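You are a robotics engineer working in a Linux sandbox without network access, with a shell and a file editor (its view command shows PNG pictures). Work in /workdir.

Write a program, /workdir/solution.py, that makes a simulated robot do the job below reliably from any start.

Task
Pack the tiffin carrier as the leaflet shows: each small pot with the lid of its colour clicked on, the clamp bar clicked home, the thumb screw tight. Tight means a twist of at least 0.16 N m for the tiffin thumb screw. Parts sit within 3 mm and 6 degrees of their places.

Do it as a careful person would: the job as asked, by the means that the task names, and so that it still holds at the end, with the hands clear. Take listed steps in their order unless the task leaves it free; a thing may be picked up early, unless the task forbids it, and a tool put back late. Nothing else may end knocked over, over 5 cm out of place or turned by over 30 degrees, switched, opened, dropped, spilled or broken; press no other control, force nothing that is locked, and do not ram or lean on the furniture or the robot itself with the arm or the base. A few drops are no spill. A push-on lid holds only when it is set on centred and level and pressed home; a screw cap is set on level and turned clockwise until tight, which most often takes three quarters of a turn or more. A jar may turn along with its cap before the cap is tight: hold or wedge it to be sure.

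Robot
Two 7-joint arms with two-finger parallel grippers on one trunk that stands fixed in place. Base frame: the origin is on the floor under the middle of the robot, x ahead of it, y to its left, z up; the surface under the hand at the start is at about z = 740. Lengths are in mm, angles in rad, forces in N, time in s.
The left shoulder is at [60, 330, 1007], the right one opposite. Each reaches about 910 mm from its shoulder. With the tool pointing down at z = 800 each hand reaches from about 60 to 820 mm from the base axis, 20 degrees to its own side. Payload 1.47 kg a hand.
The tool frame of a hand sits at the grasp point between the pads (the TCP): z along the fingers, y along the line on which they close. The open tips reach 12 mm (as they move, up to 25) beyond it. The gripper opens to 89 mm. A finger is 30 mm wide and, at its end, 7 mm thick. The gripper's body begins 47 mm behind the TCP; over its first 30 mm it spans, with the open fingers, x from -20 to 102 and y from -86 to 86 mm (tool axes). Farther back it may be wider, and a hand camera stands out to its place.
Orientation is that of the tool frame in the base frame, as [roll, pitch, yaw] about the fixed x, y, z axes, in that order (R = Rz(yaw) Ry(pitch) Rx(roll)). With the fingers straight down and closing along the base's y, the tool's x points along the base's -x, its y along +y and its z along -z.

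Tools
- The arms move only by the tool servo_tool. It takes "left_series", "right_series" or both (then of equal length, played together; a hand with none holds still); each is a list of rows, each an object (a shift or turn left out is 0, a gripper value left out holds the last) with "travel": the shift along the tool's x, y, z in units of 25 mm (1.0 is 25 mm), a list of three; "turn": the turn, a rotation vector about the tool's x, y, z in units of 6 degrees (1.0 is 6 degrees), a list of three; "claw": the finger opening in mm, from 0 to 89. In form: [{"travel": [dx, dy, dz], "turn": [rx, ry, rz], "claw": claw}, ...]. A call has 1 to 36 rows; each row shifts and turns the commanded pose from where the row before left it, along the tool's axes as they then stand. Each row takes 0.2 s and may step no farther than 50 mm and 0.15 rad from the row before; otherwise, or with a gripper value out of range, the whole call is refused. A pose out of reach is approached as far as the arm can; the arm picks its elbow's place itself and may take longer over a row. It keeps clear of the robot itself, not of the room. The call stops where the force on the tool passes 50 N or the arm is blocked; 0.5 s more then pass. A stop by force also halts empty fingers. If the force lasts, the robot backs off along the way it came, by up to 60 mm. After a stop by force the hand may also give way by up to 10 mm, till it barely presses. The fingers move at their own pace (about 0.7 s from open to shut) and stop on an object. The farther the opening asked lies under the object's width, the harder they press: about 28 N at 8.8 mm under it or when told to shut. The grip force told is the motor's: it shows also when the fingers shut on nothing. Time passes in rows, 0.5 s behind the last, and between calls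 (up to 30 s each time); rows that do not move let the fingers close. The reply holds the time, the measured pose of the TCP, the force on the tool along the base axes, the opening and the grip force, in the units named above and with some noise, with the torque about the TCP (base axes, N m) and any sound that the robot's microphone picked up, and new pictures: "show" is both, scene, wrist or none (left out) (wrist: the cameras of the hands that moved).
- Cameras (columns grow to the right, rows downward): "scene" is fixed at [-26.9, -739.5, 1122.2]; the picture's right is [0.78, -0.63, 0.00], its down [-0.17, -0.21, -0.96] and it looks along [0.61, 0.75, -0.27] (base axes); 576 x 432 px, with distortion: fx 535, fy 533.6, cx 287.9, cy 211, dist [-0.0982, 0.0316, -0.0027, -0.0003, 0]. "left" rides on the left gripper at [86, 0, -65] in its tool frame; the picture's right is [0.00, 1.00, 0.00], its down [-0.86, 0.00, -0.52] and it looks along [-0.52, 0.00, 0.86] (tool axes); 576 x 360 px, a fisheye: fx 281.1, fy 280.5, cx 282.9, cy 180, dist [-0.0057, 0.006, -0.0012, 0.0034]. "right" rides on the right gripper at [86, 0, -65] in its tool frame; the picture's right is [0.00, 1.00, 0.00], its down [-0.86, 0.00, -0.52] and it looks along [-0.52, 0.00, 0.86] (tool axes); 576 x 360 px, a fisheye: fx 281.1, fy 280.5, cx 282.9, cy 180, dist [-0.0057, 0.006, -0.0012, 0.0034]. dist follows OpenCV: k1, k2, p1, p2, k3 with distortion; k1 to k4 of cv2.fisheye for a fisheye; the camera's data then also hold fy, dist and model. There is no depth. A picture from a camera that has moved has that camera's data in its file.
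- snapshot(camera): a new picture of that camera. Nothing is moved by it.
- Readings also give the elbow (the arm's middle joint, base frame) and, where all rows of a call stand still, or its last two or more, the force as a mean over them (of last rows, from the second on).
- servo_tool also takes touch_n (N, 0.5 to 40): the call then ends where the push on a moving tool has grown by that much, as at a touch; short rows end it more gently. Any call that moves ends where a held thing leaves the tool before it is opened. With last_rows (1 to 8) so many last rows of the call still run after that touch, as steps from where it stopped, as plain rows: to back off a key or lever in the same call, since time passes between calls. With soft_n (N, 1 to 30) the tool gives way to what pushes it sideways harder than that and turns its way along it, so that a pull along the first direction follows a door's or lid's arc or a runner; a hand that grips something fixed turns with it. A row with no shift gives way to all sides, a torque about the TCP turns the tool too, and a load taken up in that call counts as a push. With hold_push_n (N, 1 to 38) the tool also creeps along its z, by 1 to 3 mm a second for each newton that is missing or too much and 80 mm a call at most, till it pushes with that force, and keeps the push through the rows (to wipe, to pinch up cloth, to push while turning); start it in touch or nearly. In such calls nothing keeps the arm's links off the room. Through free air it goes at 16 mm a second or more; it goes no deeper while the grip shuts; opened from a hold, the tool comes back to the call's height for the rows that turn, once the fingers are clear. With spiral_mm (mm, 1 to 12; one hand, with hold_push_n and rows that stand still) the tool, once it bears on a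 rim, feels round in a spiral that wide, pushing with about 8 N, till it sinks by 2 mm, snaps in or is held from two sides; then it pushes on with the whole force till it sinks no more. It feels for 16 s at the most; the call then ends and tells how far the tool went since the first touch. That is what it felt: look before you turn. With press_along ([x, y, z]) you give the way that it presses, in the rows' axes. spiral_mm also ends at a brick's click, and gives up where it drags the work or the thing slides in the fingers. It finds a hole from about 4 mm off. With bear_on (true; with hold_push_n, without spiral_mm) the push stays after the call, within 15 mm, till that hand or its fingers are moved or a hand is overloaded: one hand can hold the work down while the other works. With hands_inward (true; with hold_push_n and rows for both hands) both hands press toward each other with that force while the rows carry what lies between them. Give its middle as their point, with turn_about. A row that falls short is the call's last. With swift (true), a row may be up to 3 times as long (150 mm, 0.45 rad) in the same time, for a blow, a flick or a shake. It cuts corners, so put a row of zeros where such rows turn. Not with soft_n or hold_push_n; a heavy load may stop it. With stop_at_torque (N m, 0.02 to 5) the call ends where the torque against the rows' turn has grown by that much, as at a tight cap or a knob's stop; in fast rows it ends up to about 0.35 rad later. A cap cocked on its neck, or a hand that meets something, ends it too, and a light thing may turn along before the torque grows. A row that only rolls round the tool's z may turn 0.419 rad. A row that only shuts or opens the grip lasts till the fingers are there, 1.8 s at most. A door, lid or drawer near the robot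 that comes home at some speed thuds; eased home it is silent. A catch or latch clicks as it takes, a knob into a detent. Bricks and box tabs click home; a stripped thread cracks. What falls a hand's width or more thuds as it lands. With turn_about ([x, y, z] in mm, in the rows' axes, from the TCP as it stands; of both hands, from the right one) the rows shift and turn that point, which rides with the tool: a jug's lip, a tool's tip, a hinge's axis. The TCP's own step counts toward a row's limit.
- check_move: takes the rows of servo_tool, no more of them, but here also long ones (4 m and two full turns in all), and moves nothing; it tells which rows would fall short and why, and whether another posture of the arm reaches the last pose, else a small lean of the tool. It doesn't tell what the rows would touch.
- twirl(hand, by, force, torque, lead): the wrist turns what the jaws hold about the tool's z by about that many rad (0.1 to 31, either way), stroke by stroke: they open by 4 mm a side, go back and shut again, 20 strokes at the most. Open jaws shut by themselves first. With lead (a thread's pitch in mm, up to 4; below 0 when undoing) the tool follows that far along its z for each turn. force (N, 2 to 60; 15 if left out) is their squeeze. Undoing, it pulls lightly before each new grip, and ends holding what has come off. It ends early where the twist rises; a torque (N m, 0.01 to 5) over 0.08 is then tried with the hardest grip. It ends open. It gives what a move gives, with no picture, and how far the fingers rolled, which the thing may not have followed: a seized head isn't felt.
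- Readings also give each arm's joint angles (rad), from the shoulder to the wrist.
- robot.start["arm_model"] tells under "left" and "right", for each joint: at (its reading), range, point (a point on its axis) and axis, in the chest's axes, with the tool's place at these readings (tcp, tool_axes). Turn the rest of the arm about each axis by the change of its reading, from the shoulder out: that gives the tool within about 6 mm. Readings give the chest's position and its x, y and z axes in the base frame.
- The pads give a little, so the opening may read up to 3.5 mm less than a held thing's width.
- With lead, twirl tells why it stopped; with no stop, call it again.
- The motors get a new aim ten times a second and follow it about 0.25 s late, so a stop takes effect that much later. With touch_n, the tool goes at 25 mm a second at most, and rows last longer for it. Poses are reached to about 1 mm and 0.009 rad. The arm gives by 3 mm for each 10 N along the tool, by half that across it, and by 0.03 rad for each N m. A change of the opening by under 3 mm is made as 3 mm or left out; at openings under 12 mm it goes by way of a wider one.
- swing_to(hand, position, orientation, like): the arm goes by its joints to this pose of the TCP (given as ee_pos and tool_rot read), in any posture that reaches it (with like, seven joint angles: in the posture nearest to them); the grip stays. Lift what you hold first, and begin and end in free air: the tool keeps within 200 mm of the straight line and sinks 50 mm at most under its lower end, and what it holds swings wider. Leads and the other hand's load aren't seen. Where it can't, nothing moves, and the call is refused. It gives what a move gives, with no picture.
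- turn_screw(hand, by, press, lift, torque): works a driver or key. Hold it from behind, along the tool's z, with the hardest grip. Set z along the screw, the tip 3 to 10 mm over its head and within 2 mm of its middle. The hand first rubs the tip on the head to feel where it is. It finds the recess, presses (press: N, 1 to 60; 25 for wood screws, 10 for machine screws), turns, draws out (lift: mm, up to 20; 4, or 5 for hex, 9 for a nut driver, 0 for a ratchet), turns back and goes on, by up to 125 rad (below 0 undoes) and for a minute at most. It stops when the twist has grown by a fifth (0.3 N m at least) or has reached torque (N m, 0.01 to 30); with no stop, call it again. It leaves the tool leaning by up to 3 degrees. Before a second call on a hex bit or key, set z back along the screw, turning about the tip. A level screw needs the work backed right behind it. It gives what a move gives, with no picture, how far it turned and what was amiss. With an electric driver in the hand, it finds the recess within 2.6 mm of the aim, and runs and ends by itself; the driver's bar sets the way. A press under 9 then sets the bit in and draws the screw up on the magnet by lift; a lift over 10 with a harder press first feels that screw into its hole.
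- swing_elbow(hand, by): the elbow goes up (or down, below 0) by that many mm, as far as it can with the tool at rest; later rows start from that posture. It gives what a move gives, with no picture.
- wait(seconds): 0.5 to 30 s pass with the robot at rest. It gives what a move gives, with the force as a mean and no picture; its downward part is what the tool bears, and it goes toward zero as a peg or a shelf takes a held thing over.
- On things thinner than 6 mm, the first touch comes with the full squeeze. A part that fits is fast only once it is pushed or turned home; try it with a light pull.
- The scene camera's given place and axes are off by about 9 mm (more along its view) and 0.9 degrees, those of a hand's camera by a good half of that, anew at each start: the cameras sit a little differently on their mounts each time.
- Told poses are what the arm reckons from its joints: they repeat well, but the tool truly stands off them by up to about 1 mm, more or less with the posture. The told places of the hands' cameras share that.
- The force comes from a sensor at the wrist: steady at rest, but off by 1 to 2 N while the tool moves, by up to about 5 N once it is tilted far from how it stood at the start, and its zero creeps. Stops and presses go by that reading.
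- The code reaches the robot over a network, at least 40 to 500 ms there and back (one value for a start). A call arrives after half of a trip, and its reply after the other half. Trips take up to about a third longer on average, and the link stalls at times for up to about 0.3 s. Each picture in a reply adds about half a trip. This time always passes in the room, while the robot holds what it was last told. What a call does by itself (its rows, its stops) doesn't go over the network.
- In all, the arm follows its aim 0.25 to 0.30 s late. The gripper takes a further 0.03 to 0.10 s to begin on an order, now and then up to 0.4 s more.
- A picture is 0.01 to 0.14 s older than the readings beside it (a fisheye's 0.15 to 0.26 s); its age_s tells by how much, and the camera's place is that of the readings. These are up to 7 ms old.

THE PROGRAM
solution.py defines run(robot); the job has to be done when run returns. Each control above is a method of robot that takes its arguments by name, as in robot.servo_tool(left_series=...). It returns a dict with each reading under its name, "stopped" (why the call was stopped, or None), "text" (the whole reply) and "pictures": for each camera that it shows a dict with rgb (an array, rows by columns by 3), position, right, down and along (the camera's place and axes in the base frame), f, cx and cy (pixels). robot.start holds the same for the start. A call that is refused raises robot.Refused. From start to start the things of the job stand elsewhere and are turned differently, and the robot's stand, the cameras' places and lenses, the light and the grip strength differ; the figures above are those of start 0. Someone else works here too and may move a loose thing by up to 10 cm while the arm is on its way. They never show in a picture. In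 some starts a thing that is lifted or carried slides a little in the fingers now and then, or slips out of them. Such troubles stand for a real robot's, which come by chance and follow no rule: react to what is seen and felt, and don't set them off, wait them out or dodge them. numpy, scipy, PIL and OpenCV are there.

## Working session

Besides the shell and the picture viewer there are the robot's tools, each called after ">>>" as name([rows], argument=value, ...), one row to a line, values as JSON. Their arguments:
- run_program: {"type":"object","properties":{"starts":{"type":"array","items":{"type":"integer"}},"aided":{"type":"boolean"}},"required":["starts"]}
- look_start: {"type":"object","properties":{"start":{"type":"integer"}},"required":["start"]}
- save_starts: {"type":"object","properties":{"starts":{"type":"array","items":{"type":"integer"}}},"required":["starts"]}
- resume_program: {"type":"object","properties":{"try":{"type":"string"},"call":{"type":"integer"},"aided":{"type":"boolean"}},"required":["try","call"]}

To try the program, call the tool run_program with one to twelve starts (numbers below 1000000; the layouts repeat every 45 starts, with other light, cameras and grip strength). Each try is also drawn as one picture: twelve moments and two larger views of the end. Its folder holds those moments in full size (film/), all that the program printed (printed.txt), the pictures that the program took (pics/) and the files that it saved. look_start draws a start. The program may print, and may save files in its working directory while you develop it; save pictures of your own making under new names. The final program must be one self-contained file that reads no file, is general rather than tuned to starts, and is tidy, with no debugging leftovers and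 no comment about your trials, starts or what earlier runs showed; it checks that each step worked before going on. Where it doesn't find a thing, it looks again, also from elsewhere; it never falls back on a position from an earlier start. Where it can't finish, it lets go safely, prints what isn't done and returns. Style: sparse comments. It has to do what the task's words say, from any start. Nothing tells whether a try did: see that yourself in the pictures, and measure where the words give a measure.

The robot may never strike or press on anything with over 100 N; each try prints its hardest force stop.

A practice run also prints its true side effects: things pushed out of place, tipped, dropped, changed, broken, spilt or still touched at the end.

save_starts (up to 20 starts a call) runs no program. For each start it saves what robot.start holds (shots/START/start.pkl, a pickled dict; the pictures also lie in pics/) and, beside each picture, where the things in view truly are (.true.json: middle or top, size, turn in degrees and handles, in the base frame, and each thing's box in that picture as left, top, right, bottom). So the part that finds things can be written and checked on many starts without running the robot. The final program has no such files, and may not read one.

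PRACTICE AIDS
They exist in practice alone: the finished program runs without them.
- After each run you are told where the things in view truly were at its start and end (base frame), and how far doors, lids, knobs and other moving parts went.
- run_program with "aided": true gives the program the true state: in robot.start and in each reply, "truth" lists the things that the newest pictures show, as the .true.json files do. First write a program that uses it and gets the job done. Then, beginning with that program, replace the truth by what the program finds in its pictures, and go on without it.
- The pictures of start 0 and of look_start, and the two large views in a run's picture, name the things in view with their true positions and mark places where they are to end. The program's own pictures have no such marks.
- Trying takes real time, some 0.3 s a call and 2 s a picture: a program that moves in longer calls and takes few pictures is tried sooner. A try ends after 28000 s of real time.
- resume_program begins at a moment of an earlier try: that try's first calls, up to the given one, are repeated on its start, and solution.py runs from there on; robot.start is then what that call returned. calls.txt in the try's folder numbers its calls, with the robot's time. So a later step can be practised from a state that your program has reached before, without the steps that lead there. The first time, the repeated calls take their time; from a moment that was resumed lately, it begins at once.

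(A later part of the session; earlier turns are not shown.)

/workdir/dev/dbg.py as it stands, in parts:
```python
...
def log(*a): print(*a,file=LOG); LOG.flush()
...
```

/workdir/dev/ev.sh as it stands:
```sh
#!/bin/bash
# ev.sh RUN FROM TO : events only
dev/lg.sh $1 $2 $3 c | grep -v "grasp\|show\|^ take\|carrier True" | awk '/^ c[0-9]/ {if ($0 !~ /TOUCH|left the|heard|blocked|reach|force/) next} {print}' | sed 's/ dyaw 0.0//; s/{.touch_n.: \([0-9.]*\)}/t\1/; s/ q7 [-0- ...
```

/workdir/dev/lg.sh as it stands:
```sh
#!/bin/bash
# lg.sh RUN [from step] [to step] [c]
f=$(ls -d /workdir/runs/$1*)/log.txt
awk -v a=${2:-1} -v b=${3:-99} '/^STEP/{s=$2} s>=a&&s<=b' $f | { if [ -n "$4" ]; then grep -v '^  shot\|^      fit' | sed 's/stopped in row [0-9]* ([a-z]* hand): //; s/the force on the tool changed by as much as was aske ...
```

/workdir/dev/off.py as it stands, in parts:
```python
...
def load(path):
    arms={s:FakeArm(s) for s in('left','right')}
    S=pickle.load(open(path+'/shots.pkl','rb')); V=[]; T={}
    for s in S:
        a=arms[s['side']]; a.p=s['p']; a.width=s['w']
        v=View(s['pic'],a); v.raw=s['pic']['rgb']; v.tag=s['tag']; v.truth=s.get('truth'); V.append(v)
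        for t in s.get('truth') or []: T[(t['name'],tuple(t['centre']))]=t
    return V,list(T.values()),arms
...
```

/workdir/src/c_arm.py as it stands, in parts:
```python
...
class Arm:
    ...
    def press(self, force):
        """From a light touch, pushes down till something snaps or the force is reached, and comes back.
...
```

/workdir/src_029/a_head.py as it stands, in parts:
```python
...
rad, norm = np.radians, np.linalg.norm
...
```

```bash
cd /workdir; for r in 031_start3 031_start4; do echo == $r; grep -v "^  shot\|^      fit\|grasp" runs/$r/log.txt | awk '/^STEP/{s=$2} s>=13' | sed 's/stopped in row [0-9]* ([a-z]* hand): //; s/the force on the tool changed by as much as was asked.*/TOUCH/; s/ servo//; s/ E[-0-9,]*//; s/{.by.: 18.*lead.: 1.25}//' | tr -s ' ' | awk '/lower|hold|twirl|TEXT|TOUCH|TROUBLE|take thumb|STEP|DONE|carrier/' | tail -n +4 | cut -c1-260 | head -36; done
```

```text
== 031_start3
 take thumb screw [ 328.6 -411.1 753.4] err [-0.5 -0.1 -1. ] dyaw 0.0 tilt 88/90 sc 0.68 n 542
 hold thumb screw [-7.8 -0.1 19.2] ax [57.3 0.1] [ 448.3 90.2 1017. ] err [-0.7 1.2 -1. ] dyaw 0.0 tilt 0/2
 carrier True lid [449.2 89.5 918.3] err [0.2 0.5 0.3] dyaw 0.0 tilt 0/0
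 c442 r n33 {'touch_n': 3} p [ 453.7 72.6 1001.8] yaw -73 lean 88 F [ 1. -1. -0.6] w 28.9 27.3 q7 -1.3 TOUCH
 c443 r n25 {'touch_n': 5} p [ 453.4 72.2 1002. ] yaw -73 lean 89 F [ 0.6 -1.4 -0.6] w 28.9 28.2 q7 -1.3 TOUCH
 lower False want [448. 90.2 983.5] got [447.7 90.4 993.8]
 hold thumb screw [-7.8 -0.1 19.2] ax [57.3 0.1] [ 448.1 90. 1016.6] err [-0.9 1.9 -1.4] dyaw 0.0 tilt 1/2
 carrier True lid [449.2 89.5 918.3] err [0.2 0.5 0.3] dyaw 0.0 tilt 0/0
 c448 r n33 {'touch_n': 3} p [ 453.9 73.1 1001.8] yaw -73 lean 88 F [ 0.9 -0.8 -0.8] w 28.9 27.8 q7 -1.3 TOUCH
 c449 r n25 {'touch_n': 5} p [ 453.8 72.8 1001.8] yaw -73 lean 89 F [ 1. -1.2 -1. ] w 28.9 28.1 q7 -1.3 TOUCH
 lower False want [448. 90.2 983.5] got [448.1 90.9 993.5]
 hold thumb screw [-7.8 -0.2 19.2] ax [57.3 0.1] [ 448.2 89.8 1016.7] err [ 0.2 1.8 -1.3] dyaw 0.0 tilt 0/2
 carrier True lid [449.2 89.5 918.3] err [0.2 0.5 0.3] dyaw 0.0 tilt 0/0
 c454 r n34 {'touch_n': 3} p [ 454.3 70.6 1003.7] yaw -73 lean 88 F [ 0.6 -1.7 0.8] w 28.9 28.0 q7 -1.3 TOUCH
 c455 r n27 {'touch_n': 5} p [ 454.2 70.4 1003.6] yaw -73 lean 88 F [ 0.7 -1.9 0.6] w 28.9 27.8 q7 -1.3 TOUCH
 lower False want [448.4 89. 983.5] got [448.5 88.5 995.2]
 hold thumb screw [-7.9 -0.2 19.2] ax [57.3 0.1] [ 447.8 90.2 1016.2] err [-0.2 1.2 -0.8] dyaw 0.0 tilt 0/2
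 carrier True lid [449.2 89.5 918.3] err [0.2 0.5 0.3] dyaw 0.0 tilt 0/0
 c460 r n33 {'touch_n': 3} p [454. 73.1 990.9] yaw -73 lean 88 F [ 0.5 -1.6 -0.7] w 28.9 27.3 q7 -1.3 TOUCH
 lower True want [447.6 91.5 983.5] got [448.2 91.2 982.5]
 carrier True lid [448.6 89.2 918.3] err [-0.4 0.2 0.3] dyaw 0.0 tilt 0/0
 take thumb screw [448.3 89.4 983.5] err [-0.7 -0.6 -0.5] dyaw 0.0 tilt 0/0 sc 0.90 n 80
DONE 13 call 466 77s [448.3 89.4 983.5] err [-0.7 -0.6 -0.5] dyaw 0.0 tilt 0/0
STEP 14 the thumb screw tight
 carrier True lid [448.8 89.3 918.3] err [-0.2 0.3 0.3] dyaw 0.0 tilt 0/0
 take thumb screw [448.5 89.4 983.5] err [-0.5 -0.6 -0.5] dyaw 0.0 tilt 0/0 sc 0.93 n 80
 c471 r twirl n0 p [449.5 90.2 999.8] yaw 82 lean 1 F [-0.1 -0.8 -0.1] w 44.8 0.1 q7 3.0 ['fingers rolled: 9.547', 'strokes: 9']
 TEXT : [266.9, -296.0, 1218.1] | chest position: [0.1, -0.0, 1006.9] | chest axes: [[1.0, 0.0, 0.0], [0.0, 1.0, 0.0], [0.0, 0.0, 1.0]] | fingers rolled: 9.547 | strokes: 9
 c473 r twirl n0 p [448.8 90.5 996.8] yaw 81 lean 1 F [ 0. -0.8 -0.1] w 44.0 0.0 q7 3.0 ['fingers rolled: 6.562', 'strokes: 9']
 TEXT : [261.1, -296.0, 1223.9] | chest position: [0.1, -0.0, 1006.9] | chest axes: [[1.0, 0.0, 0.0], [0.0, 1.0, 0.0], [0.0, 0.0, 1.0]] | fingers rolled: 6.562 | strokes: 9
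 c475 r twirl n0 p [448.4 90.2 992.8] yaw 83 lean 1 F [-0.2 -0.9 -0.4] w 44.0 0.1 q7 2.9 ['fingers rolled: 8.343', 'strokes: 8']
 TEXT : [260.9, -296.0, 1224.2] | chest position: [0.1, -0.0, 1006.9] | chest axes: [[1.0, 0.0, 0.0], [0.0, 1.0, 0.0], [0.0, 0.0, 1.0]] | fingers rolled: 8.343 | strokes: 8
 c477 r twirl n0 p [448.6 89.8 993.1] yaw 84 lean 1 F [-0.3 -1.2 -0.2] w 44.0 0.0 q7 2.9 ['fingers rolled: 8.36', 'strokes: 8']
 TEXT : [261.9, -296.0, 1223.0] | chest position: [0.1, -0.0, 1006.9] | chest axes: [[1.0, 0.0, 0.0], [0.0, 1.0, 0.0], [0.0, 0.0, 1.0]] | fingers rolled: 8.36 | strokes: 8
 c482 r n16 {'touch_n': 2} p [ 448.8 89.6 1008.6] yaw 84 lean 0 F [ 0. -1.3 0. ] w 0.0 22.1 q7 3.0 TOUCH
 !! TROUBLE 483 the thumb screw is not tight
== 031_start4
 take thumb screw [420.5 -70.4 766.8] err [ 0.3 -0.8 -0.2] dyaw 0.0 tilt 90/90 sc 0.58 n 205
 take thumb screw [420.5 -70.4 766.8] err [ 0.2 -0.8 -0.2] dyaw 0.0 tilt 90/90 sc 0.71 n 393
 take thumb screw [420.5 -70.2 766.8] err [ 0.2 -0.7 -0.2] dyaw 0.0 tilt 90/90 sc 0.86 n 344
 hold thumb screw [-6.4 0.2 18.6] ax [57.3 0.3] [ 548.5 89.3 1020.5] err [-0.6 0.3 0.5] dyaw 0.0 tilt 0/0
 carrier True lid [549.3 89.1 918.3] err [ 0.3 -0.9 0.3] dyaw 0.0 tilt 0/0
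 c409 r n33 {'touch_n': 3} p [552.2 70.9 990.5] yaw -79 lean 90 F [ 0.1 -0.1 -2.4] w 29.7 27.8 q7 -1.4 TOUCH
 lower True want [549.2 89.3 983.5] got [549. 89.2 984. ]
 carrier True lid [549.3 89.5 918.3] err [ 0.3 -0.5 0.3] dyaw 0.0 tilt 0/0
 take thumb screw [549.2 88.9 983.5] err [ 0.2 -1.1 -0.5] dyaw 0.0 tilt 0/0 sc 0.80 n 80
DONE 13 call 415 42s [549.2 88.9 983.5] err [ 0.2 -1.1 -0.5] dyaw 0.0 tilt 0/0
STEP 14 the thumb screw tight
 carrier True lid [549. 89.3 918.3] err [-0. -0.7 0.3] dyaw 0.0 tilt 0/0
 take thumb screw [549. 88.8 983.5] err [-0. -1.2 -0.5] dyaw 0.0 tilt 0/0 sc 0.76 n 80
 c420 r twirl n0 p [ 549.2 85. 1004.3] yaw 147 lean 13 F [-0.1 -0.6 -0.2] w 44.9 0.1 q7 1.6 ['fingers rolled: 17.994', 'strokes: 7']
 TEXT : [294.9, -303.9, 1188.1] | chest position: [-0.1, -0.1, 1006.9] | chest axes: [[1.0, 0.0, 0.0], [0.0, 1.0, 0.0], [0.0, 0.0, 1.0]] | fingers rolled: 17.994 | strokes: 7
 c422 r twirl n0 p [ 547.3 82.8 1004.2] yaw 67 lean 10 F [ 0. -0.6 0.1] w 44.6 0.0 q7 3.1 ['fingers rolled: 7.889', 'strokes: 6']
 TEXT : [303.0, -299.1, 1175.9] | chest position: [-0.1, -0.1, 1006.9] | chest axes: [[1.0, 0.0, 0.0], [0.0, 1.0, 0.0], [0.0, 0.0, 1.0]] | fingers rolled: 7.889 | strokes: 6
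 c424 r twirl n0 p [ 549.2 84.2 1009.8] yaw 4 lean 10 F [ 0.1 -0.8 -0.1] w 0.0 14.4 q7 -2.1 the grip shut on nothing ['fingers rolled: 1.1', 'strokes: 2']
 TEXT [324.0, -300.0, 1141.0] | chest position: [-0.1, -0.1, 1006.9] | chest axes: [[1.0, 0.0, 0.0], [0.0, 1.0, 0.0], [0.0, 0.0, 1.0]] | fingers rolled: 1.1 | strokes: 2 | stopped: the grip shut on nothing
 !! TROUBLE 429 the thumb screw is not tight
STEP 14 the thumb screw tight
 carrier True lid [548.5 90.8 918.3] err [-0.5 -0.2 0.3] dyaw 0.0 tilt 0/0
 take thumb screw [546.5 90.9 983.5] err [-2.5 -1.1 5.5] dyaw 0.0 tilt 0/0 sc 0.53 n 74
 c436 r twirl n0 p [ 553.8 78.3 1014.3] yaw -3 lean 9 F [-0.3 -0.7 -0.2] w 0.0 21.0 q7 -1.9 the jaws are shut, and hold nothing ['fingers rolled: 0.0', 'strokes: 0']
 TEXT 98.1, 1148.1] | chest position: [-0.1, -0.1, 1006.9] | chest axes: [[1.0, 0.0, 0.0], [0.0, 1.0, 0.0], [0.0, 0.0, 1.0]] | fingers rolled: 0.0 | strokes: 0 | stopped: the jaws are shut, and hold nothing
 !! TROUBLE 441 the thumb screw is not tight
STEP 14 the thumb screw tight
 carrier True lid [549. 90.8 918.3] err [-0. -0.2 0.3] dyaw 0.0 tilt 0/0
 take thumb screw [546.8 91.3 983.1] err [-2.2 -0.7 5.1] dyaw 0.0 tilt 0/0 sc 0.56 n 72
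 c448 r twirl n0 p [ 553.7 79.5 1010.2] yaw -10 lean 8 F [ 0.3 -0.9 0. ] w 0.0 21.3 q7 -1.8 the jaws are shut, and hold nothing ['fingers rolled: 0.0', 'strokes: 0']
 TEXT 99.9, 1149.1] | chest position: [-0.1, -0.1, 1006.9] | chest axes: [[1.0, 0.0, 0.0], [0.0, 1.0, 0.0], [0.0, 0.0, 1.0]] | fingers rolled: 0.0 | strokes: 0 | stopped: the jaws are shut, and hold nothing
 !! TROUBLE 453 the thumb screw is not tight
STEP 14 the thumb screw tight
 carrier True lid [549.2 91. 918.3] err [0.2 0. 0.3] dyaw 0.0 tilt 0/0
 take thumb screw [546.8 91.6 983.5] err [-2.2 -0.4 5.5] dyaw 0.0 tilt 0/0 sc 0.50 n 80
 c460 r twirl n0 p [ 558.9 72.1 1017.2] yaw -17 lean 7 F [-0.1 -0.6 -0.3] w 0.0 23.0 q7 -1.7 the jaws are shut, and hold nothing ['fingers rolled: 0.0', 'strokes: 0']
```

```bash
cd /workdir && for r in 031_start4 031_start3; do echo == $r; grep -v "^  shot\|^      fit\|grasp\|TEXT" runs/$r/log.txt | awk '/^STEP/{s=$2} s>=13' | sed 's/stopped in row [0-9]* ([a-z]* hand): //; s/the force on the tool changed by as much as was asked.*/TOUCH/; s/ servo//; s/{.by.: 18.*lead.: 1.25}//' | tr -s ' ' | awk -v r=$r '(r=="031_start4" && /^ c4(0[6-9]|1|2[0-4]|3[0-6])/) || (r=="031_start3" && /^ c4(6[1-9]|7[0-2]|8[3-9]|9[0-4])/)' | cut -c1-200; done; for r in 031_start2 031_start6; do grep "twirl\|swing" runs/$r/log.txt | sed 's/{.by.: 18.*lead.: 1.25}//' | tr -s ' '| cut -c1-220; done; python3 -c "
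import pickle,numpy as np
s=pickle.load(open('shots/0/start.pkl','rb')); print(np.round(s['arm_model']['right']['range'],2).tolist())"
```

```text
== 031_start4
 c406 r n2 p [ 551.7 71. 1027.2] yaw -79 lean 90 F [-0.5 -0.8 -1.4] w 29.7 27.4 q7 -1.3 E320,-468,973 
 c407 r n1 {'show': 'wrist'} p [ 551.7 71. 1027. ] yaw -79 lean 90 F [-0.6 -1. -1.5] w 29.7 27.5 q7 -1.3 E320,-468,973 
 c408 r n8 {'touch_n': 4.5} p [ 552. 70.8 1006.2] yaw -79 lean 90 F [-0.4 -1.1 -1.5] w 29.7 27.6 q7 -1.4 E318,-469,963 
 c409 r n33 {'touch_n': 3} p [552.2 70.9 990.5] yaw -79 lean 90 F [ 0.1 -0.1 -2.4] w 29.7 27.8 q7 -1.4 E318,-469,955 TOUCH
 c410 r n1 p [552.2 70.9 990.6] yaw -79 lean 90 F [-0.5 -1.1 -0.6] w 45.2 0.1 q7 -1.4 E318,-469,955 
 c411 r n4 p [ 551.5 71.1 1040.7] yaw -79 lean 90 F [-0.6 -1.4 -1.1] w 45.2 0.1 q7 -1.3 E322,-467,980 
 c412 r n12 p [ 550. 69.7 1069. ] yaw -79 lean 13 F [-0.3 -0.8 0. ] w 45.2 0.1 q7 -0.7 E303,-298,1173 ['right hand out of reach, approached as far as the arm can: row 11 (row 11: joint 1 at its end (1
 c413 r swing n0 {'by': 300} p [ 550.1 69.6 1069.1] yaw -79 lean 13 F [-0.2 -0.7 -0.2] w 45.2 0.1 q7 -0.7 E303,-298,1173 ['right hand out of reach, approached as far as the arm can: row 1']
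 c414 r n8 p [ 551.9 69.5 1070.3] yaw -81 lean 14 F [-0.1 -1.1 -0.5] w 50.5 0.1 q7 -0.7 E303,-296,1174 ['right hand out of reach, approached as far as the arm can: row 1 (row 1: joint 1 at its end (1 
 c415 r n1 {'show': 'wrist'} p [ 551.2 69.9 1070. ] yaw -81 lean 14 F [-0.2 -0.9 -0.4] w 50.5 0.1 q7 -0.7 E304,-297,1173 
 c416 r n8 p [ 551.1 69. 1069.5] yaw -82 lean 13 F [-0.3 -0.4 -0.1] w 50.5 0.0 q7 -0.6 E307,-297,1169 ['right hand out of reach, approached as far as the arm can: row 1 (row 1: joint 1 at its end (1 i
 c417 r n1 {'show': 'wrist'} p [ 551. 69. 1069.5] yaw -82 lean 13 F [-0.1 -0.6 -0.1] w 50.5 0.0 q7 -0.6 E307,-297,1169 
 c418 r n2 p [ 549.3 89.5 1019.6] yaw -82 lean 13 F [-0.3 -0.7 0.1] w 50.5 0.0 q7 -0.6 E316,-299,1155 
 c419 r n7 {'touch_n': 4} p [ 549.7 88.9 1001.7] yaw -82 lean 13 F [-0.3 -0.5 -0.2] w 50.5 0.0 q7 -0.6 E320,-306,1149 
 c420 r twirl n0 p [ 549.2 85. 1004.3] yaw 147 lean 13 F [-0.1 -0.6 -0.2] w 44.9 0.1 q7 1.6 E294,-303,1188 ['fingers rolled: 17.994', 'strokes: 7']
 c421 r n2 p [ 548.9 85.5 1002.7] yaw 147 lean 10 F [ 0.3 -0.9 -0.6] w 44.9 0.1 q7 1.7 E320,-298,1148 ['right hand out of reach, approached as far as the arm can: row 1 (row 1: joint 1 at its end (1 i
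 c422 r twirl n0 p [ 547.3 82.8 1004.2] yaw 67 lean 10 F [ 0. -0.6 0.1] w 44.6 0.0 q7 3.1 E303,-299,1175 ['fingers rolled: 7.889', 'strokes: 6']
 c423 r n2 p [ 547.3 82.8 1004.3] yaw 67 lean 10 F [ 0. -0.7 0. ] w 44.6 0.0 q7 3.1 E303,-299,1175 ['right hand out of reach, approached as far as the arm can: row 1 (row 1: joint 1, 7 at its end (1 i
 c424 r twirl n0 p [ 549.2 84.2 1009.8] yaw 4 lean 10 F [ 0.1 -0.8 -0.1] w 0.0 14.4 q7 -2.1 E324,-300,1141 the grip shut on nothing ['fingers rolled: 1.1', 'strokes: 2']
 c430 r n18 p [ 557.6 70.8 1019.2] yaw -3 lean 8 F [-0.2 -0.7 -0.4] w 50.2 0.1 q7 -2.0 E313,-297,1158 ['right hand out of reach, approached as far as the arm can: row 1 (row 1: joint 1 at its end (1 i
 c431 r n1 {'show': 'wrist'} p [ 557.5 70.8 1019.2] yaw -3 lean 8 F [-0.2 -0.7 -0.3] w 50.2 0.0 q7 -2.0 E313,-297,1158 
 c432 r n1 p [ 556.9 72.1 1019.1] yaw -3 lean 8 F [ 0.1 -0.8 -0.1] w 50.2 0.0 q7 -2.0 E314,-297,1158 ['right hand out of reach, approached as far as the arm can: row 1 (row 1: joint 1 at its end (1 is
 c433 r n1 p [ 556.1 73.9 1019.9] yaw -3 lean 9 F [-0.1 -0.8 -0.3] w 50.2 0.1 q7 -2.0 E313,-298,1158 ['right hand out of reach, approached as far as the arm can: row 1 (row 1: joint 1 at its end (1 is
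 c434 r n1 p [ 556. 73.8 1019.8] yaw -3 lean 9 F [ 0.2 -0.6 -0.3] w 50.2 0.2 q7 -2.0 E313,-298,1158 ['right hand out of reach, approached as far as the arm can: row 1 (row 1: joint 1 at its end (1 is 
 c435 r n9 {'touch_n': 4} p [ 553.7 78.3 1014.3] yaw -3 lean 9 F [-0.1 -0.6 -0.3] w 50.2 0.0 q7 -1.9 E320,-298,1148 ['right hand out of reach, approached as far as the arm can: row 4 (row 4: joint 1 a
 c436 r twirl n0 p [ 553.8 78.3 1014.3] yaw -3 lean 9 F [-0.3 -0.7 -0.2] w 0.0 21.0 q7 -1.9 E320,-298,1148 the jaws are shut, and hold nothing ['fingers rolled: 0.0', 'strokes: 0']
== 031_start3
 c461 r n1 p [454. 73.1 990.9] yaw -73 lean 88 F [ 0.3 -1.8 -0.5] w 44.8 0.0 q7 -1.3 E298,-497,946 
 c462 r n4 p [ 453.4 73.2 1041. ] yaw -73 lean 88 F [ 0.6 -1.7 -0.7] w 44.8 0.0 q7 -1.2 E305,-496,970 
 c463 r n12 p [ 454.7 72.4 1074.5] yaw -73 lean 0 F [ 0. -0.7 -0.1] w 44.8 0.1 q7 -0.6 E277,-295,1205 
 c464 r swing n0 {'by': 300} p [ 454.3 72.6 1074.1] yaw -73 lean 0 F [ 0.2 -0.7 -0.3] w 44.8 0.1 q7 -0.6 E272,-294,1214 ['right hand out of reach, approached as far as the arm can: row 1']
 c465 r n8 p [ 453.1 75.9 1069.2] yaw -88 lean 1 F [ 0.1 -0.8 -0.2] w 50.0 0.0 q7 -0.3 E283,-295,1201 ['right hand out of reach, approached as far as the arm can: row 3 (row 3: joint 1 at its end (1 i
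 c466 r n1 {'show': 'wrist'} p [ 452.9 76. 1069.8] yaw -88 lean 1 F [ 0. -0.9 0. ] w 50.0 0.0 q7 -0.3 E283,-295,1201 
 c467 r n6 p [ 453.2 78. 1067. ] yaw -95 lean 1 F [ 0. -1. -0.1] w 50.0 0.1 q7 -0.2 E283,-294,1199 ['right hand out of reach, approached as far as the arm can: row 2 (row 2: joint 1 at its end (1 is a
 c468 r n1 {'show': 'wrist'} p [ 453.3 77.9 1067.1] yaw -95 lean 1 F [-0.1 -0.8 -0.1] w 50.0 0.1 q7 -0.2 E283,-294,1199 
 c469 r n2 p [ 448.7 89.2 1019.5] yaw -95 lean 0 F [-0.3 -1. -0.2] w 50.0 0.1 q7 -0.1 E293,-300,1189 
 c470 r n7 {'touch_n': 4} p [ 448.9 89. 1000.9] yaw -95 lean 0 F [-0.1 -0.7 -0.1] w 50.0 0.1 q7 -0.1 E297,-304,1185 
 c471 r twirl n0 p [449.5 90.2 999.8] yaw 82 lean 1 F [-0.1 -0.8 -0.1] w 44.8 0.1 q7 3.0 E266,-296,1218 ['fingers rolled: 9.547', 'strokes: 9']
 c472 r n1 p [448.3 90.4 997.6] yaw 82 lean 0 F [-0.1 -0.8 -0.2] w 44.8 0.0 q7 3.0 E266,-295,1219 
 c483 r n4 p [ 449.4 88.6 1028.2] yaw 84 lean 0 F [ 0. -1.2 -0.4] w 0.0 22.0 q7 3.0 E287,-296,1197 ['right hand out of reach, approached as far as the arm can: row 3 (row 3: joint 1 at its end (1 is a
 c484 r n18 p [ 450.2 87.7 1033.4] yaw 115 lean 0 F [ 0. -1.1 -0.3] w 49.7 0.0 q7 2.4 E282,-296,1202 ['right hand out of reach, approached as far as the arm can: row 5 (row 5: joint 1 at its end (1 is
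 c485 r n1 {'show': 'wrist'} p [ 450.3 87.7 1033.4] yaw 115 lean 0 F [-0.1 -1.1 -0.5] w 49.7 0.0 q7 2.4 E282,-296,1202 
 c486 r n1 p [ 449. 91.4 1013.7] yaw 115 lean 0 F [-0.2 -1.1 -0.2] w 49.7 0.1 q7 2.4 E286,-298,1198 
 c487 r n1 p [ 449. 91.2 1013.6] yaw 115 lean 0 F [-0.3 -1.2 -0.1] w 49.7 0.1 q7 2.4 E286,-298,1198 
 c488 r n1 p [ 449. 91.2 1013.7] yaw 115 lean 0 F [-0.3 -1.1 0. ] w 49.7 0.1 q7 2.4 E286,-298,1198 
 c489 r n7 {'touch_n': 4} p [448.7 90.9 995.5] yaw 115 lean 0 F [-0.1 -1. -0.3] w 49.7 0.1 q7 2.5 E289,-301,1194 
 c490 r twirl n0 p [448.4 89.2 994.9] yaw -156 lean 1 F [-0.1 -1. -0.4] w 44.0 0.1 q7 0.9 E297,-305,1186 the twist at the wrist rose to the torque asked for ['fingers rolled: 4.695', 'strokes: 7']
 c491 r n4 p [ 447.9 89.7 1021. ] yaw -156 lean 1 F [-0.1 -1.1 -0.4] w 44.0 0.1 q7 0.9 E291,-298,1193 
 c492 r n1 p [ 448.1 89.6 1021. ] yaw -156 lean 1 F [-0.3 -0.9 -0.3] w 0.0 16.1 q7 0.9 E291,-298,1193 
 c493 r n1 p [ 449.1 90.2 1020.6] yaw -156 lean 0 F [-0.4 -0.7 -0.5] w 0.0 16.8 q7 0.9 E290,-296,1192 
 c494 r n16 {'touch_n': 2} p [ 448.4 91.1 1007.6] yaw -156 lean 0 F [ 0.1 -0.7 0.2] w 0.0 16.4 q7 0.9 E293,-299,1189 TOUCH
 c413 r swing n0 {'by': 300} p [ 455.3 123.2 1074.4] yaw -70 lean 0 F [0.1 0.3 0.4] w 45.1 0.0 q7 -1.3 E139,-145,1225 ['right hand out of reach, approached as far as the arm can: row 1']
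 c421 r twirl n0 p [449.2 139.9 997.4] yaw 99 lean 1 F [0.5 0.2 0.4] w 44.4 0.1 q7 2.2 E161,-175,1240 ['fingers rolled: 17.994', 'strokes: 7']
 c423 r twirl n0 p [449.4 139.4 995.9] yaw 69 lean 1 F [0.5 0.3 0.3] w 44.4 0.0 q7 2.8 E168,-183,1242 ['fingers rolled: 16.232', 'strokes: 6']
 c425 r twirl n0 p [449.1 140.1 994.4] yaw -121 lean 0 F [0.3 0.3 0.1] w 43.9 0.1 q7 -0.1 E197,-205,1240 the twist at the wrist rose to the torque asked for ['fingers rolled: 3.194', 'strokes: 4']
 c404 r swing n0 {'by': 300} p [ 502.5 -28.2 1075.3] yaw -84 lean 0 F [-0.1 -0.2 -0.6] w 45.1 0.1 q7 -0.9 E194,-317,1272 ['right hand out of reach, approached as far as the arm can: row 1']
 c411 r twirl n0 p [498.8 -9.6 998.1] yaw 84 lean 1 F [-0.1 -0.2 -0.5] w 44.5 0.0 q7 2.6 E209,-325,1264 ['fingers rolled: 17.994', 'strokes: 7']
 c413 r twirl n0 p [498.5 -9.7 993.8] yaw 74 lean 1 F [ 0.1 0.1 -0.6] w 44.5 0.1 q7 2.8 E211,-327,1263 ['fingers rolled: 15.882', 'strokes: 6']
 c415 r twirl n0 p [498.5 -8.7 994.5] yaw -77 lean 0 F [-0.1 0. -0.9] w 44.0 0.0 q7 -0.6 E294,-376,1183 the twist at the wrist rose to the torque asked for ['fingers rolled: 3.613', 'strokes: 4']
[[-3.05, 3.05], [-2.02, 2.06], [-3.05, 3.05], [-0.05, 3.16], [-3.05, 3.05], [-1.66, 3.11], [-3.05, 3.05]]
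```

```bash
cd /workdir && cat > dev/elb.py <<'E'
import sys,re,glob
import numpy as np
for run in sorted(glob.glob('runs/'+sys.argv[1]+'*')):
    D={'l':[],'r':[]}; step=0; reach=[]
    for l in open(run+'/log.txt'):
        if l.startswith('STEP'): step=int(l.split()[1])
        m=re.match(r'  c(\d+) ([lr]) .* p \[(.*?)\] yaw (-?\d+) lean (\d+).* E(-?\d+),(-?\d+),(-?\d+)',l)
        if m:
            D[m[2]].append([int(m[1]),step,*map(float,m[3].split()),int(m[4]),int(m[5]),int(m[6]),int(m[7]),int(m[8])])
            if 'out of reach' in l and 'swing' not in l: reach.append(f'{m[2]}{m[1]}/{step}')
    print(run[5:],'reach:',' '.join(reach[:14]))
    for s,sg in (('l',1),('r',-1)):
        A=np.array(D[s]); A=A[A[:,1]<13]
        k=np.argmax(A[:,8]*sg); j=np.argmin(A[:,9])
        print('  ',s,'outmost',A[k].round().astype(int).tolist(),'lowest',A[j].round().astype(int).tolist())
E
python3 dev/elb.py 031; python3 - <<'E'
import pickle,numpy as np
for k in (0,3,6,9,14):
    s=pickle.load(open(f'/workdir/shots/{k}/start.pkl','rb')); print(k,s['left_joint angles'],s['left_ee_pos'],s['right_joint angles'],s['right_ee_pos'])
print(np.round(s['arm_model']['right']['axis'],2).tolist()); print(np.round(s['arm_model']['right']['point']).tolist())
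E
```

```text
031_start2 reach: 
   l outmost [31, 0, 400, 430, 1010, 90, 0, -24, 432, 1273] lowest [114, 4, 264, 316, 1010, 90, 0, -142, 429, 1201]
   r outmost [272, 9, 277, -230, 1010, -160, 0, -94, -440, 1236] lowest [187, 7, 348, 158, 781, -30, 30, 177, -141, 1205]
031_start3 reach: r407/12 r465/13 r467/14 r483/14 r484/14 r495/14
   l outmost [31, 0, 400, 380, 1010, 90, 0, -23, 373, 1289] lowest [110, 3, 263, 439, 1026, -90, 0, -111, 240, 1232]
   r outmost [308, 10, 289, -408, 778, -170, 0, -93, -554, 1128] lowest [303, 10, 287, -406, 871, -170, 0, -115, -547, 1111]
031_start4 reach: r412/13 r414/13 r416/14 r421/14 r423/14 r425/14 r427/14 r429/14 r430/14 r432/14 r433/14 r434/14 r435/14 r437/14
   l outmost [138, 5, 341, 400, 1060, -180, 0, -45, 533, 1196] lowest [74, 2, 636, 479, 806, -168, 0, 287, 289, 1194]
   r outmost [225, 8, 385, -320, 1009, 180, 0, 4, -511, 1235] lowest [308, 11, 661, -92, 789, -130, 0, 251, -140, 1133]
031_start6 reach: 
   l outmost [162, 5, 341, 399, 1060, -180, 0, -83, 392, 1261] lowest [50, 1, 593, 119, 812, 142, 13, 299, 326, 1184]
   r outmost [30, 0, 341, -401, 1061, -180, 0, -76, -454, 1239] lowest [30, 0, 341, -401, 1061, -180, 0, -76, -454, 1239]
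0 [1.075, -0.503, -0.412, 2.128, -0.195, 1.484, -2.417] [358.4, 156.9, 1085.8] [1.075, -0.45, -0.394, 2.005, -0.168, 1.553, -2.424] [362.5, -146.4, 1116.2]
3 [0.869, -0.274, -0.195, 1.939, -0.054, 1.473, -2.456] [380.0, 94.0, 1099.5] [1.435, -0.442, -0.86, 2.101, -0.339, 1.351, -2.442] [429.5, -172.9, 1036.5]
6 [0.665, -0.169, 0.033, 1.895, 0.005, 1.415, -2.445] [387.9, 53.6, 1081.4] [1.105, -0.644, -0.628, 2.189, -0.361, 1.503, -2.539] [387.2, -253.4, 1069.4]
9 [1.304, -0.785, -0.742, 2.218, -0.499, 1.562, -2.407] [382.8, 260.4, 1059.2] [0.126, 0.089, 0.398, 1.777, -0.035, 1.283, -2.611] [500.2, -86.5, 1024.4]
14 [0.771, -0.386, -0.162, 2.032, -0.061, 1.491, -2.515] [368.1, 135.1, 1101.1] [1.066, -0.524, -0.408, 2.126, -0.201, 1.501, -2.419] [355.9, -163.8, 1091.0]
[[0.0, 0.0, 1.0], [-0.88, 0.48, 0.0], [-0.24, -0.44, 0.87], [-0.64, 0.74, 0.2], [0.75, 0.66, -0.07], [-0.66, 0.75, -0.0], [0.0, 0.0, -1.0]]
[[60.0, -330.0, 0.0], [60.0, -330.0, 0.0], [-11.0, -458.0, 254.0], [28.0, -432.0, 278.0], [298.0, -214.0, 331.0], [298.0, -214.0, 331.0], [356.0, -164.0, 234.0]]
```

```bash
cd /workdir && cat > dev/sum.py <<'E'
import sys,re,glob
import numpy as np
for run in sorted(r for a in sys.argv[1:] for r in glob.glob('runs/'+a+'*')):
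    step=0; ev=[]; grip=0; press=[]; lastF=0
    for l in open(run+'/log.txt'):
        if l.startswith('STEP'): step=int(l.split()[1])
        m=re.match(r'  c(\d+) .* F \[(.*?)\] w (\S+) (\S+)',l)
        if m:
            c=m[1]
            if step in (9,10) and 29<float(m[3])<34: grip=max(grip,float(m[4]))
            if 'snap' in l: press.append('%d:%.0f'%(step,float(m[2].split()[2])))
            if 'out of reach' in l and 'swing' not in l: ev.append(f'{step}:reach@{c}')
            if 'thud' in l or 'crack' in l: ev.append(f'{step}:'+l[l.index('heard'):].strip()[:30])
        for k,t in (('lower False','blocked'),('nested False','unnested'),('compartment False','off'),('NOT THERE','gone'),('carrier False','moved'),('!! hunt','hunt'),('!! set_aside','aside')):
            if k in l: ev.append(f'{step}:{t}@{c}'+('(%s)'%l.split()[2][:5] if t=='gone' else ''))
        if 'TROUBLE' in l: ev.append(f'{step}:TROUBLE@{c}')
        m=re.match(r'    hold .* err \[(.*?)\]',l)
        if m and np.linalg.norm(np.array(m[1].split(),float)[:2])>2: ev.append(f'{step}:holderr@{c}[{" ".join(m[1].split())}]')
        m=re.match(r'    compartment True \[(.*?)\]',l)
        if m and np.linalg.norm(np.array(m[1].split(),float))>1.6: ev.append(f'{step}:near[{" ".join(m[1].split())}]')
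    print(run[5:],'grip %.0f'%grip,'snap',' '.join(press),'|',' '.join(ev)[:900])
E
python3 dev/sum.py 031
```

```text
031_start2 grip 7 snap 7:22 8:23 12:16 | 7:aside@190 12:blocked@357 12:blocked@362 12:blocked@367
031_start3 grip 5 snap 7:20 8:24 12:26 | 2:blocked@82 3:blocked@115 4:blocked@144 4:blocked@150 10:off@320 10:aside@328 12:reach@407 13:blocked@443 13:holderr@446[-0.9 1.9 -1.4] 13:blocked@449 13:blocked@455 13:reach@465 14:reach@467 14:reach@483 14:TROUBLE@483 14:reach@484 14:reach@495
031_start4 grip 5 snap 7:18 8:17 12:27 | 5:near[1.2 -1.2 0.] 6:blocked@176 12:TROUBLE@338 12:blocked@354 12:blocked@359 13:gone@391(thumb) 13:reach@412 13:reach@414 14:reach@416 14:reach@421 14:reach@423 14:reach@425 14:reach@427 14:reach@429 14:TROUBLE@429 14:reach@430 14:reach@432 14:reach@433 14:reach@434 14:reach@435 14:reach@437 14:reach@439 14:reach@441 14:TROUBLE@441 14:reach@442 14:reach@444 14:reach@445 14:reach@446 14:reach@447 14:reach@449 14:reach@451 14:reach@453 14:TROUBLE@453 14:reach@454 14:reach@456 14:reach@457 14:reach@458 14:reach@459 14:reach@463 14:reach@464 14:reach@465 14:TROUBLE@465 14:reach@466 14:reach@468 14:reach@470 14:TROUBLE@471 14:reach@472 14:reach@474 14:reach@476 14:TROUBLE@477
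031_start6 grip 6 snap 7:21 8:24 12:14 | 1:aside@52 4:gone@137(divid) 9:near[-1.2 -1.4 0.]
```

```bash
cd /workdir && sed -i 's/; s\/ servo\/\/'"'"'/; s\/ servo\/\/; s\/ E[-0-9,]* \/ \/'"'"'/' dev/lg.sh; for a in "031_start2 12" "031_start4 12" "031_start4 6"; do set -- $a; echo == $a; dev/ev.sh $1 $2 $2 150 | tail -n +3 | head -26; done
```

```text
== 031_start2 12
 c357 r n9 t3.5 p [448.2 140.8 988.5] yaw -90 lean 0 F [ 0. -0.2 0.7] w 22.1 28.3 TOUCH
 lower False want [449.1 140.1 950. ] got [448.2 140.6 960.9]
 hold clamp bar [-0.1 -0.2 27.6] ax [-0.1 0.4] [449. 140.1 977.5] err [-0. -0.9 -0.5] dyaw 0.1 tilt 0/0
 c362 r n10 t3.5 p [449. 140.9 988.4] yaw -90 lean 1 F [ 0.2 -0.1 0.7] w 22.1 28.1 TOUCH
 lower False want [449.1 140.1 950. ] got [449.1 140.7 960.8]
 hold clamp bar [-0.1 -0.3 27.6] ax [-0.1 0.4] [449.1 139.8 977.6] err [ 0.1 -0.2 -0.4] dyaw -0.4 tilt 0/0
 c367 r n9 t3.5 p [449.4 141.8 988.4] yaw -90 lean 1 F [-0.1 0.2 0.8] w 22.1 27.6 TOUCH
 lower False want [449.1 141.4 950. ] got [449.4 141.6 960.8]
 hold clamp bar [-0.1 -0.3 27.6] ax [-0.1 0.4] [448.9 139.8 977.7] err [-0. -0.2 -0.3] dyaw -0.6 tilt 0/0
 c373 r n18 t3 p [449.5 139.6 977.8] yaw -90 lean 0 F [-0.4 -0.1 0.7] w 22.1 27.9 TOUCH
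 lower True want [449.1 138.8 950. ] got [449.4 139.5 950.2]
 c380 r n15 t2 p [449.5 139.4 990.5] yaw -90 lean 0 F [0. 0. 0.9] w 0.0 22.2 TOUCH
 c387 r n2 p [448.5 139. 989.3] yaw -89 lean 1 F [ 1.4 1. 16.3] w 0.0 21.9 ['heard: snap']
DONE 12 call 389 84s [449. 140. 949.] err [-0. 0. 0.] dyaw 0.3 tilt 0/0
== 031_start4 12
 !! TROUBLE 338 the held thing left the tool
STEP 12 the clamp bar clicked home
 hold clamp bar [ 2.4 0.2 18.4] ax [-1.6 -0.1] [548.7 91.1 985.6] err [ 0.8 -0.1 0.6] tilt 1/0
 c354 r n9 t3.5 p [548.8 86.5 980. ] yaw -91 lean 1 F [ 0.5 -0.8 0.3] w 22.1 28.1 TOUCH
 lower False want [549.5 88.5 950. ] got [549. 88.4 961.6]
 hold clamp bar [ 1.8 0.2 18.4] ax [-1.6 -0.1] [548.6 88.3 986.4] err [ 0.6 -0.6 0.4] tilt 0/0
 c359 r n9 t3.5 p [549.2 86.9 979.9] yaw -91 lean 2 F [ 0.4 -0.8 0. ] w 22.1 28.2 TOUCH
 lower False want [549.5 88.5 950. ] got [549.3 88.2 961.5]
 hold clamp bar [ 1.7 0.3 18.4] ax [-1.6 -0.1] [549.3 88.1 986.3] err [0.3 0.2 0.3] dyaw -0.1 tilt 0/0
 c365 r n18 t3 p [549.6 88.4 969.2] yaw -91 lean 2 F [-0.2 -1.1 0. ] w 22.1 28.3 TOUCH
 lower True want [549.5 89.8 950. ] got [549.9 89.6 950.8]
 c372 r n16 t2 p [548.9 89.4 990.5] yaw -91 lean 0 F [-0.2 -0.7 0.4] w 0.0 22.0 TOUCH
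 c384 r n2 p [548. 88.6 989.3] yaw -90 lean 2 F [ 2.5 2.9 27. ] w 0.0 21.7 ['heard: snap']
DONE 12 call 386 82s [549.2 89.3 949. ] err [ 0.2 -0.7 0. ] dyaw 0.3 tilt 0/0
== 031_start4 6
 c175 r n16 t2.0 p [576. 90.7 925.2] yaw -179 lean 0 F [ 0.2 -0.2 0.5] w 33.3 19.0 TOUCH
 c176 r n15 t4.0 p [576.1 90.7 925.2] yaw -179 lean 0 F [ 0.1 -0.2 0.7] w 33.3 18.5 TOUCH
 lower False want [582.3 90.2 883.3] got [582.4 90.5 886.5]
 hold chutney pot [ 5.6 0.2 42.7] ax [1. 0.1] [581.9 90.2 967.9] err [-0.9 -0.8 -0.1] tilt 1/0
 c182 r n16 t2.0 p [576.7 90.2 925.3] yaw -179 lean 1 F [ 0.2 -0.4 0.6] w 33.3 18.8 TOUCH
 lower True want [582.2 90.4 883.3] got [583. 90.2 882.7]
 compartment True [0.7 0.1 0. ] [583.1 90.3 883.3] err [ 0.1 -0.7 0.3] tilt 0/0
DONE 6 call 186 47s [583.1 90.3 883.3] err [ 0.1 -0.7 0.3] tilt 0/0
```

```bash
cd /workdir && dev/lg.sh 031_start3 1 4 c | grep "hold\|carrier\|TOUCH\|lower\|nested\|STEP\|take frame" | sed 's/{.touch_n.: \([0-9.]*\)}/t\1/; s/ q7 [-0-9.]*//; s/ lean [0-9]*//' | cut -c1-150
```

```text
STEP 1 the rice tin in the frame
 hold rice tin [ -0.6 -56.1 56.6] ax [ 1. -0.1] [449.3 91.3 968.6] err [-0.5 1.9 -2.9] dyaw -0.3 tilt 1/1
 carrier True frame [449.8 90.4 752. ] err [-0.2 0.4 0. ] dyaw 0.0 tilt 0/0
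 c60 l n23 t3 p [396.5 74.2 811.7] yaw 106 F [ 0. 0.2 -2.3] w 4.9 27.1 TOUCH
 lower True want [449.8 90.4 758.3] got [450.9 89.2 755.4]
 take frame [449. 90. 752.] err [-1. -0. 0.] dyaw -0.1 tilt 0/0 sc 0.63 n 920
 nested True (array([448.8, 88.1, 755.5]), array([1.7, 0.1]), np.float32(0.85)) [450.2 88.2 758.3] err [-0.8 0.2 0.8] dyaw 0.5 tilt 0/0
STEP 2 the dal tin in the frame
 hold dal tin [ -0.1 -56. 53.3] ax [ 0.1 -0.2] [449.8 88.9 971.9] err [ 0.7 -0.1 0.4] dyaw -1.9 tilt 0/0
 carrier True rice tin [450.2 88.2 758.3] err [-0.8 0.2 0.8] dyaw 0.5 tilt 0/0
 c82 l n36 t4.5 p [393.8 87.4 973.9] yaw 91 F [-0.4 0.2 -3.1] w 5.7 26.9 TOUCH
 lower False want [449.6 89.1 798.3] got [450.3 88.3 921.1]
 hold dal tin [ -0.1 -56. 53.3] ax [ 0.1 -0.2] [449.5 89.8 972.2] err [-0.4 0.6 -0.3] dyaw -1.4 tilt 1/0
 carrier True rice tin [450.2 88.2 758.3] err [-0.8 0.2 0.8] dyaw -0.5 tilt 0/0
 c90 l n21 t3 p [394. 87.5 851.3] yaw 91 F [-0.3 0.1 -2. ] w 5.7 27.3 TOUCH
 lower True want [449.6 89.1 798.3] got [450.3 88.9 798.3]
 take frame [449.3 90.1 752. ] err [-0.7 0.1 0. ] dyaw -0.2 tilt 0/0 sc 0.80 n 748
 nested True (array([449.6, 88.1, 796.8]), array([-0.1, 0.7]), np.float32(0.83)) [449.8 88.6 798.3] err [-0.2 0.6 0.8] dyaw 0.8 tilt 0/0
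STEP 3 the egg curry tin in the frame
 hold egg curry tin [-0.1 56.2 54. ] ax [ 0.1 -0. ] [449.4 90.6 972.3] err [0.4 0.6 0.8] dyaw 2.2 tilt 0/1
 carrier True dal tin [449.8 88.6 798.3] err [-0.2 0.6 0.8] dyaw 0.8 tilt 0/0
 c115 l n35 t4.5 p [393.1 91. 976.1] yaw -90 F [ 0. 0.1 -3.2] w 5.7 27.6 TOUCH
 lower False want [449.5 89.3 838.3] got [449.4 90.7 922.2]
 hold egg curry tin [-0.1 56.2 54. ] ax [ 0.1 -0. ] [449.8 88.3 972.6] err [-0.1 -0.7 1.1] dyaw 0.9 tilt 0/1
 carrier True dal tin [449.8 88.6 798.3] err [-0.2 0.6 0.8] dyaw 1.8 tilt 0/0
 c122 l n23 t3 p [393.6 88.3 892.8] yaw -90 F [ 0.2 -0.1 -2.7] w 5.7 27.4 TOUCH
 lower True want [449.5 89.3 838.3] got [449.7 88.4 838.7]
 take frame [449.1 90.1 752. ] err [-0.9 0.1 0. ] dyaw 0.0 tilt 0/0 sc 0.83 n 517
 nested True (array([448.8, 89. , 837. ]), array([ 0.9, -0.4]), np.float32(0.84)) [449.5 88.9 838.3] err [-0.5 -0.1 0.8] dyaw 0.7 tilt 0/0
STEP 4 the divided tin in the frame
 hold divided tin [ -0. -56.3 53.1] ax [-0. 0.1] [449.6 89.4 972.8] err [0.5 0.3 0.3] dyaw -2.3 tilt 0/0
 carrier True egg curry tin [449.5 88.9 838.3] err [-0.5 -0.1 0.8] dyaw 0.7 tilt 0/0
 c144 l n22 t4.5 p [393.4 87.5 980.9] yaw 91 F [ 0.8 0.2 -1.6] w 5.7 27.3 TOUCH
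 lower False want [449.3 89.5 878.3] got [449.8 88.5 927.9]
 hold divided tin [ -0. -56.3 53.1] ax [-0. 0.1] [449.1 89.4 972.6] err [0.1 0.4 0.1] dyaw -1.8 tilt 0/0
 carrier True egg curry tin [449.5 88.9 838.3] err [-0.5 -0.1 0.8] dyaw 0.7 tilt 0/0
 c150 l n22 t4.5 p [392.9 88. 975.3] yaw 91 F [ 0.5 0.2 -0.8] w 5.7 27.2 TOUCH
 lower False want [449.3 89.5 878.3] got [449.5 89.3 922.6]
 hold divided tin [ -0. -56.3 53.1] ax [-0. 0.1] [449.7 88.4 972.8] err [-0.4 0.3 0.3] dyaw -2.0 tilt 0/0
 carrier True egg curry tin [449.5 88.9 838.3] err [ 0.5 -0.1 0.8] dyaw -0.3 tilt 0/0
 c157 l n26 t3 p [393. 89.1 931.7] yaw 91 F [-0.1 0. 0. ] w 5.7 27.2 TOUCH
 lower True want [449.3 90.8 878.3] got [449.5 90.4 878.8]
 take frame [448.6 90.2 752. ] err [-0.4 0.2 0. ] dyaw -0.2 tilt 0/0 sc 0.63 n 324
 nested True (array([448.1, 89.6, 877.3]), array([1.8, 0.7]), np.float32(0.7)) [449.2 89.8 878.3] err [ 0.2 -0.2 0.8] dyaw -3.2 tilt 0/0
```

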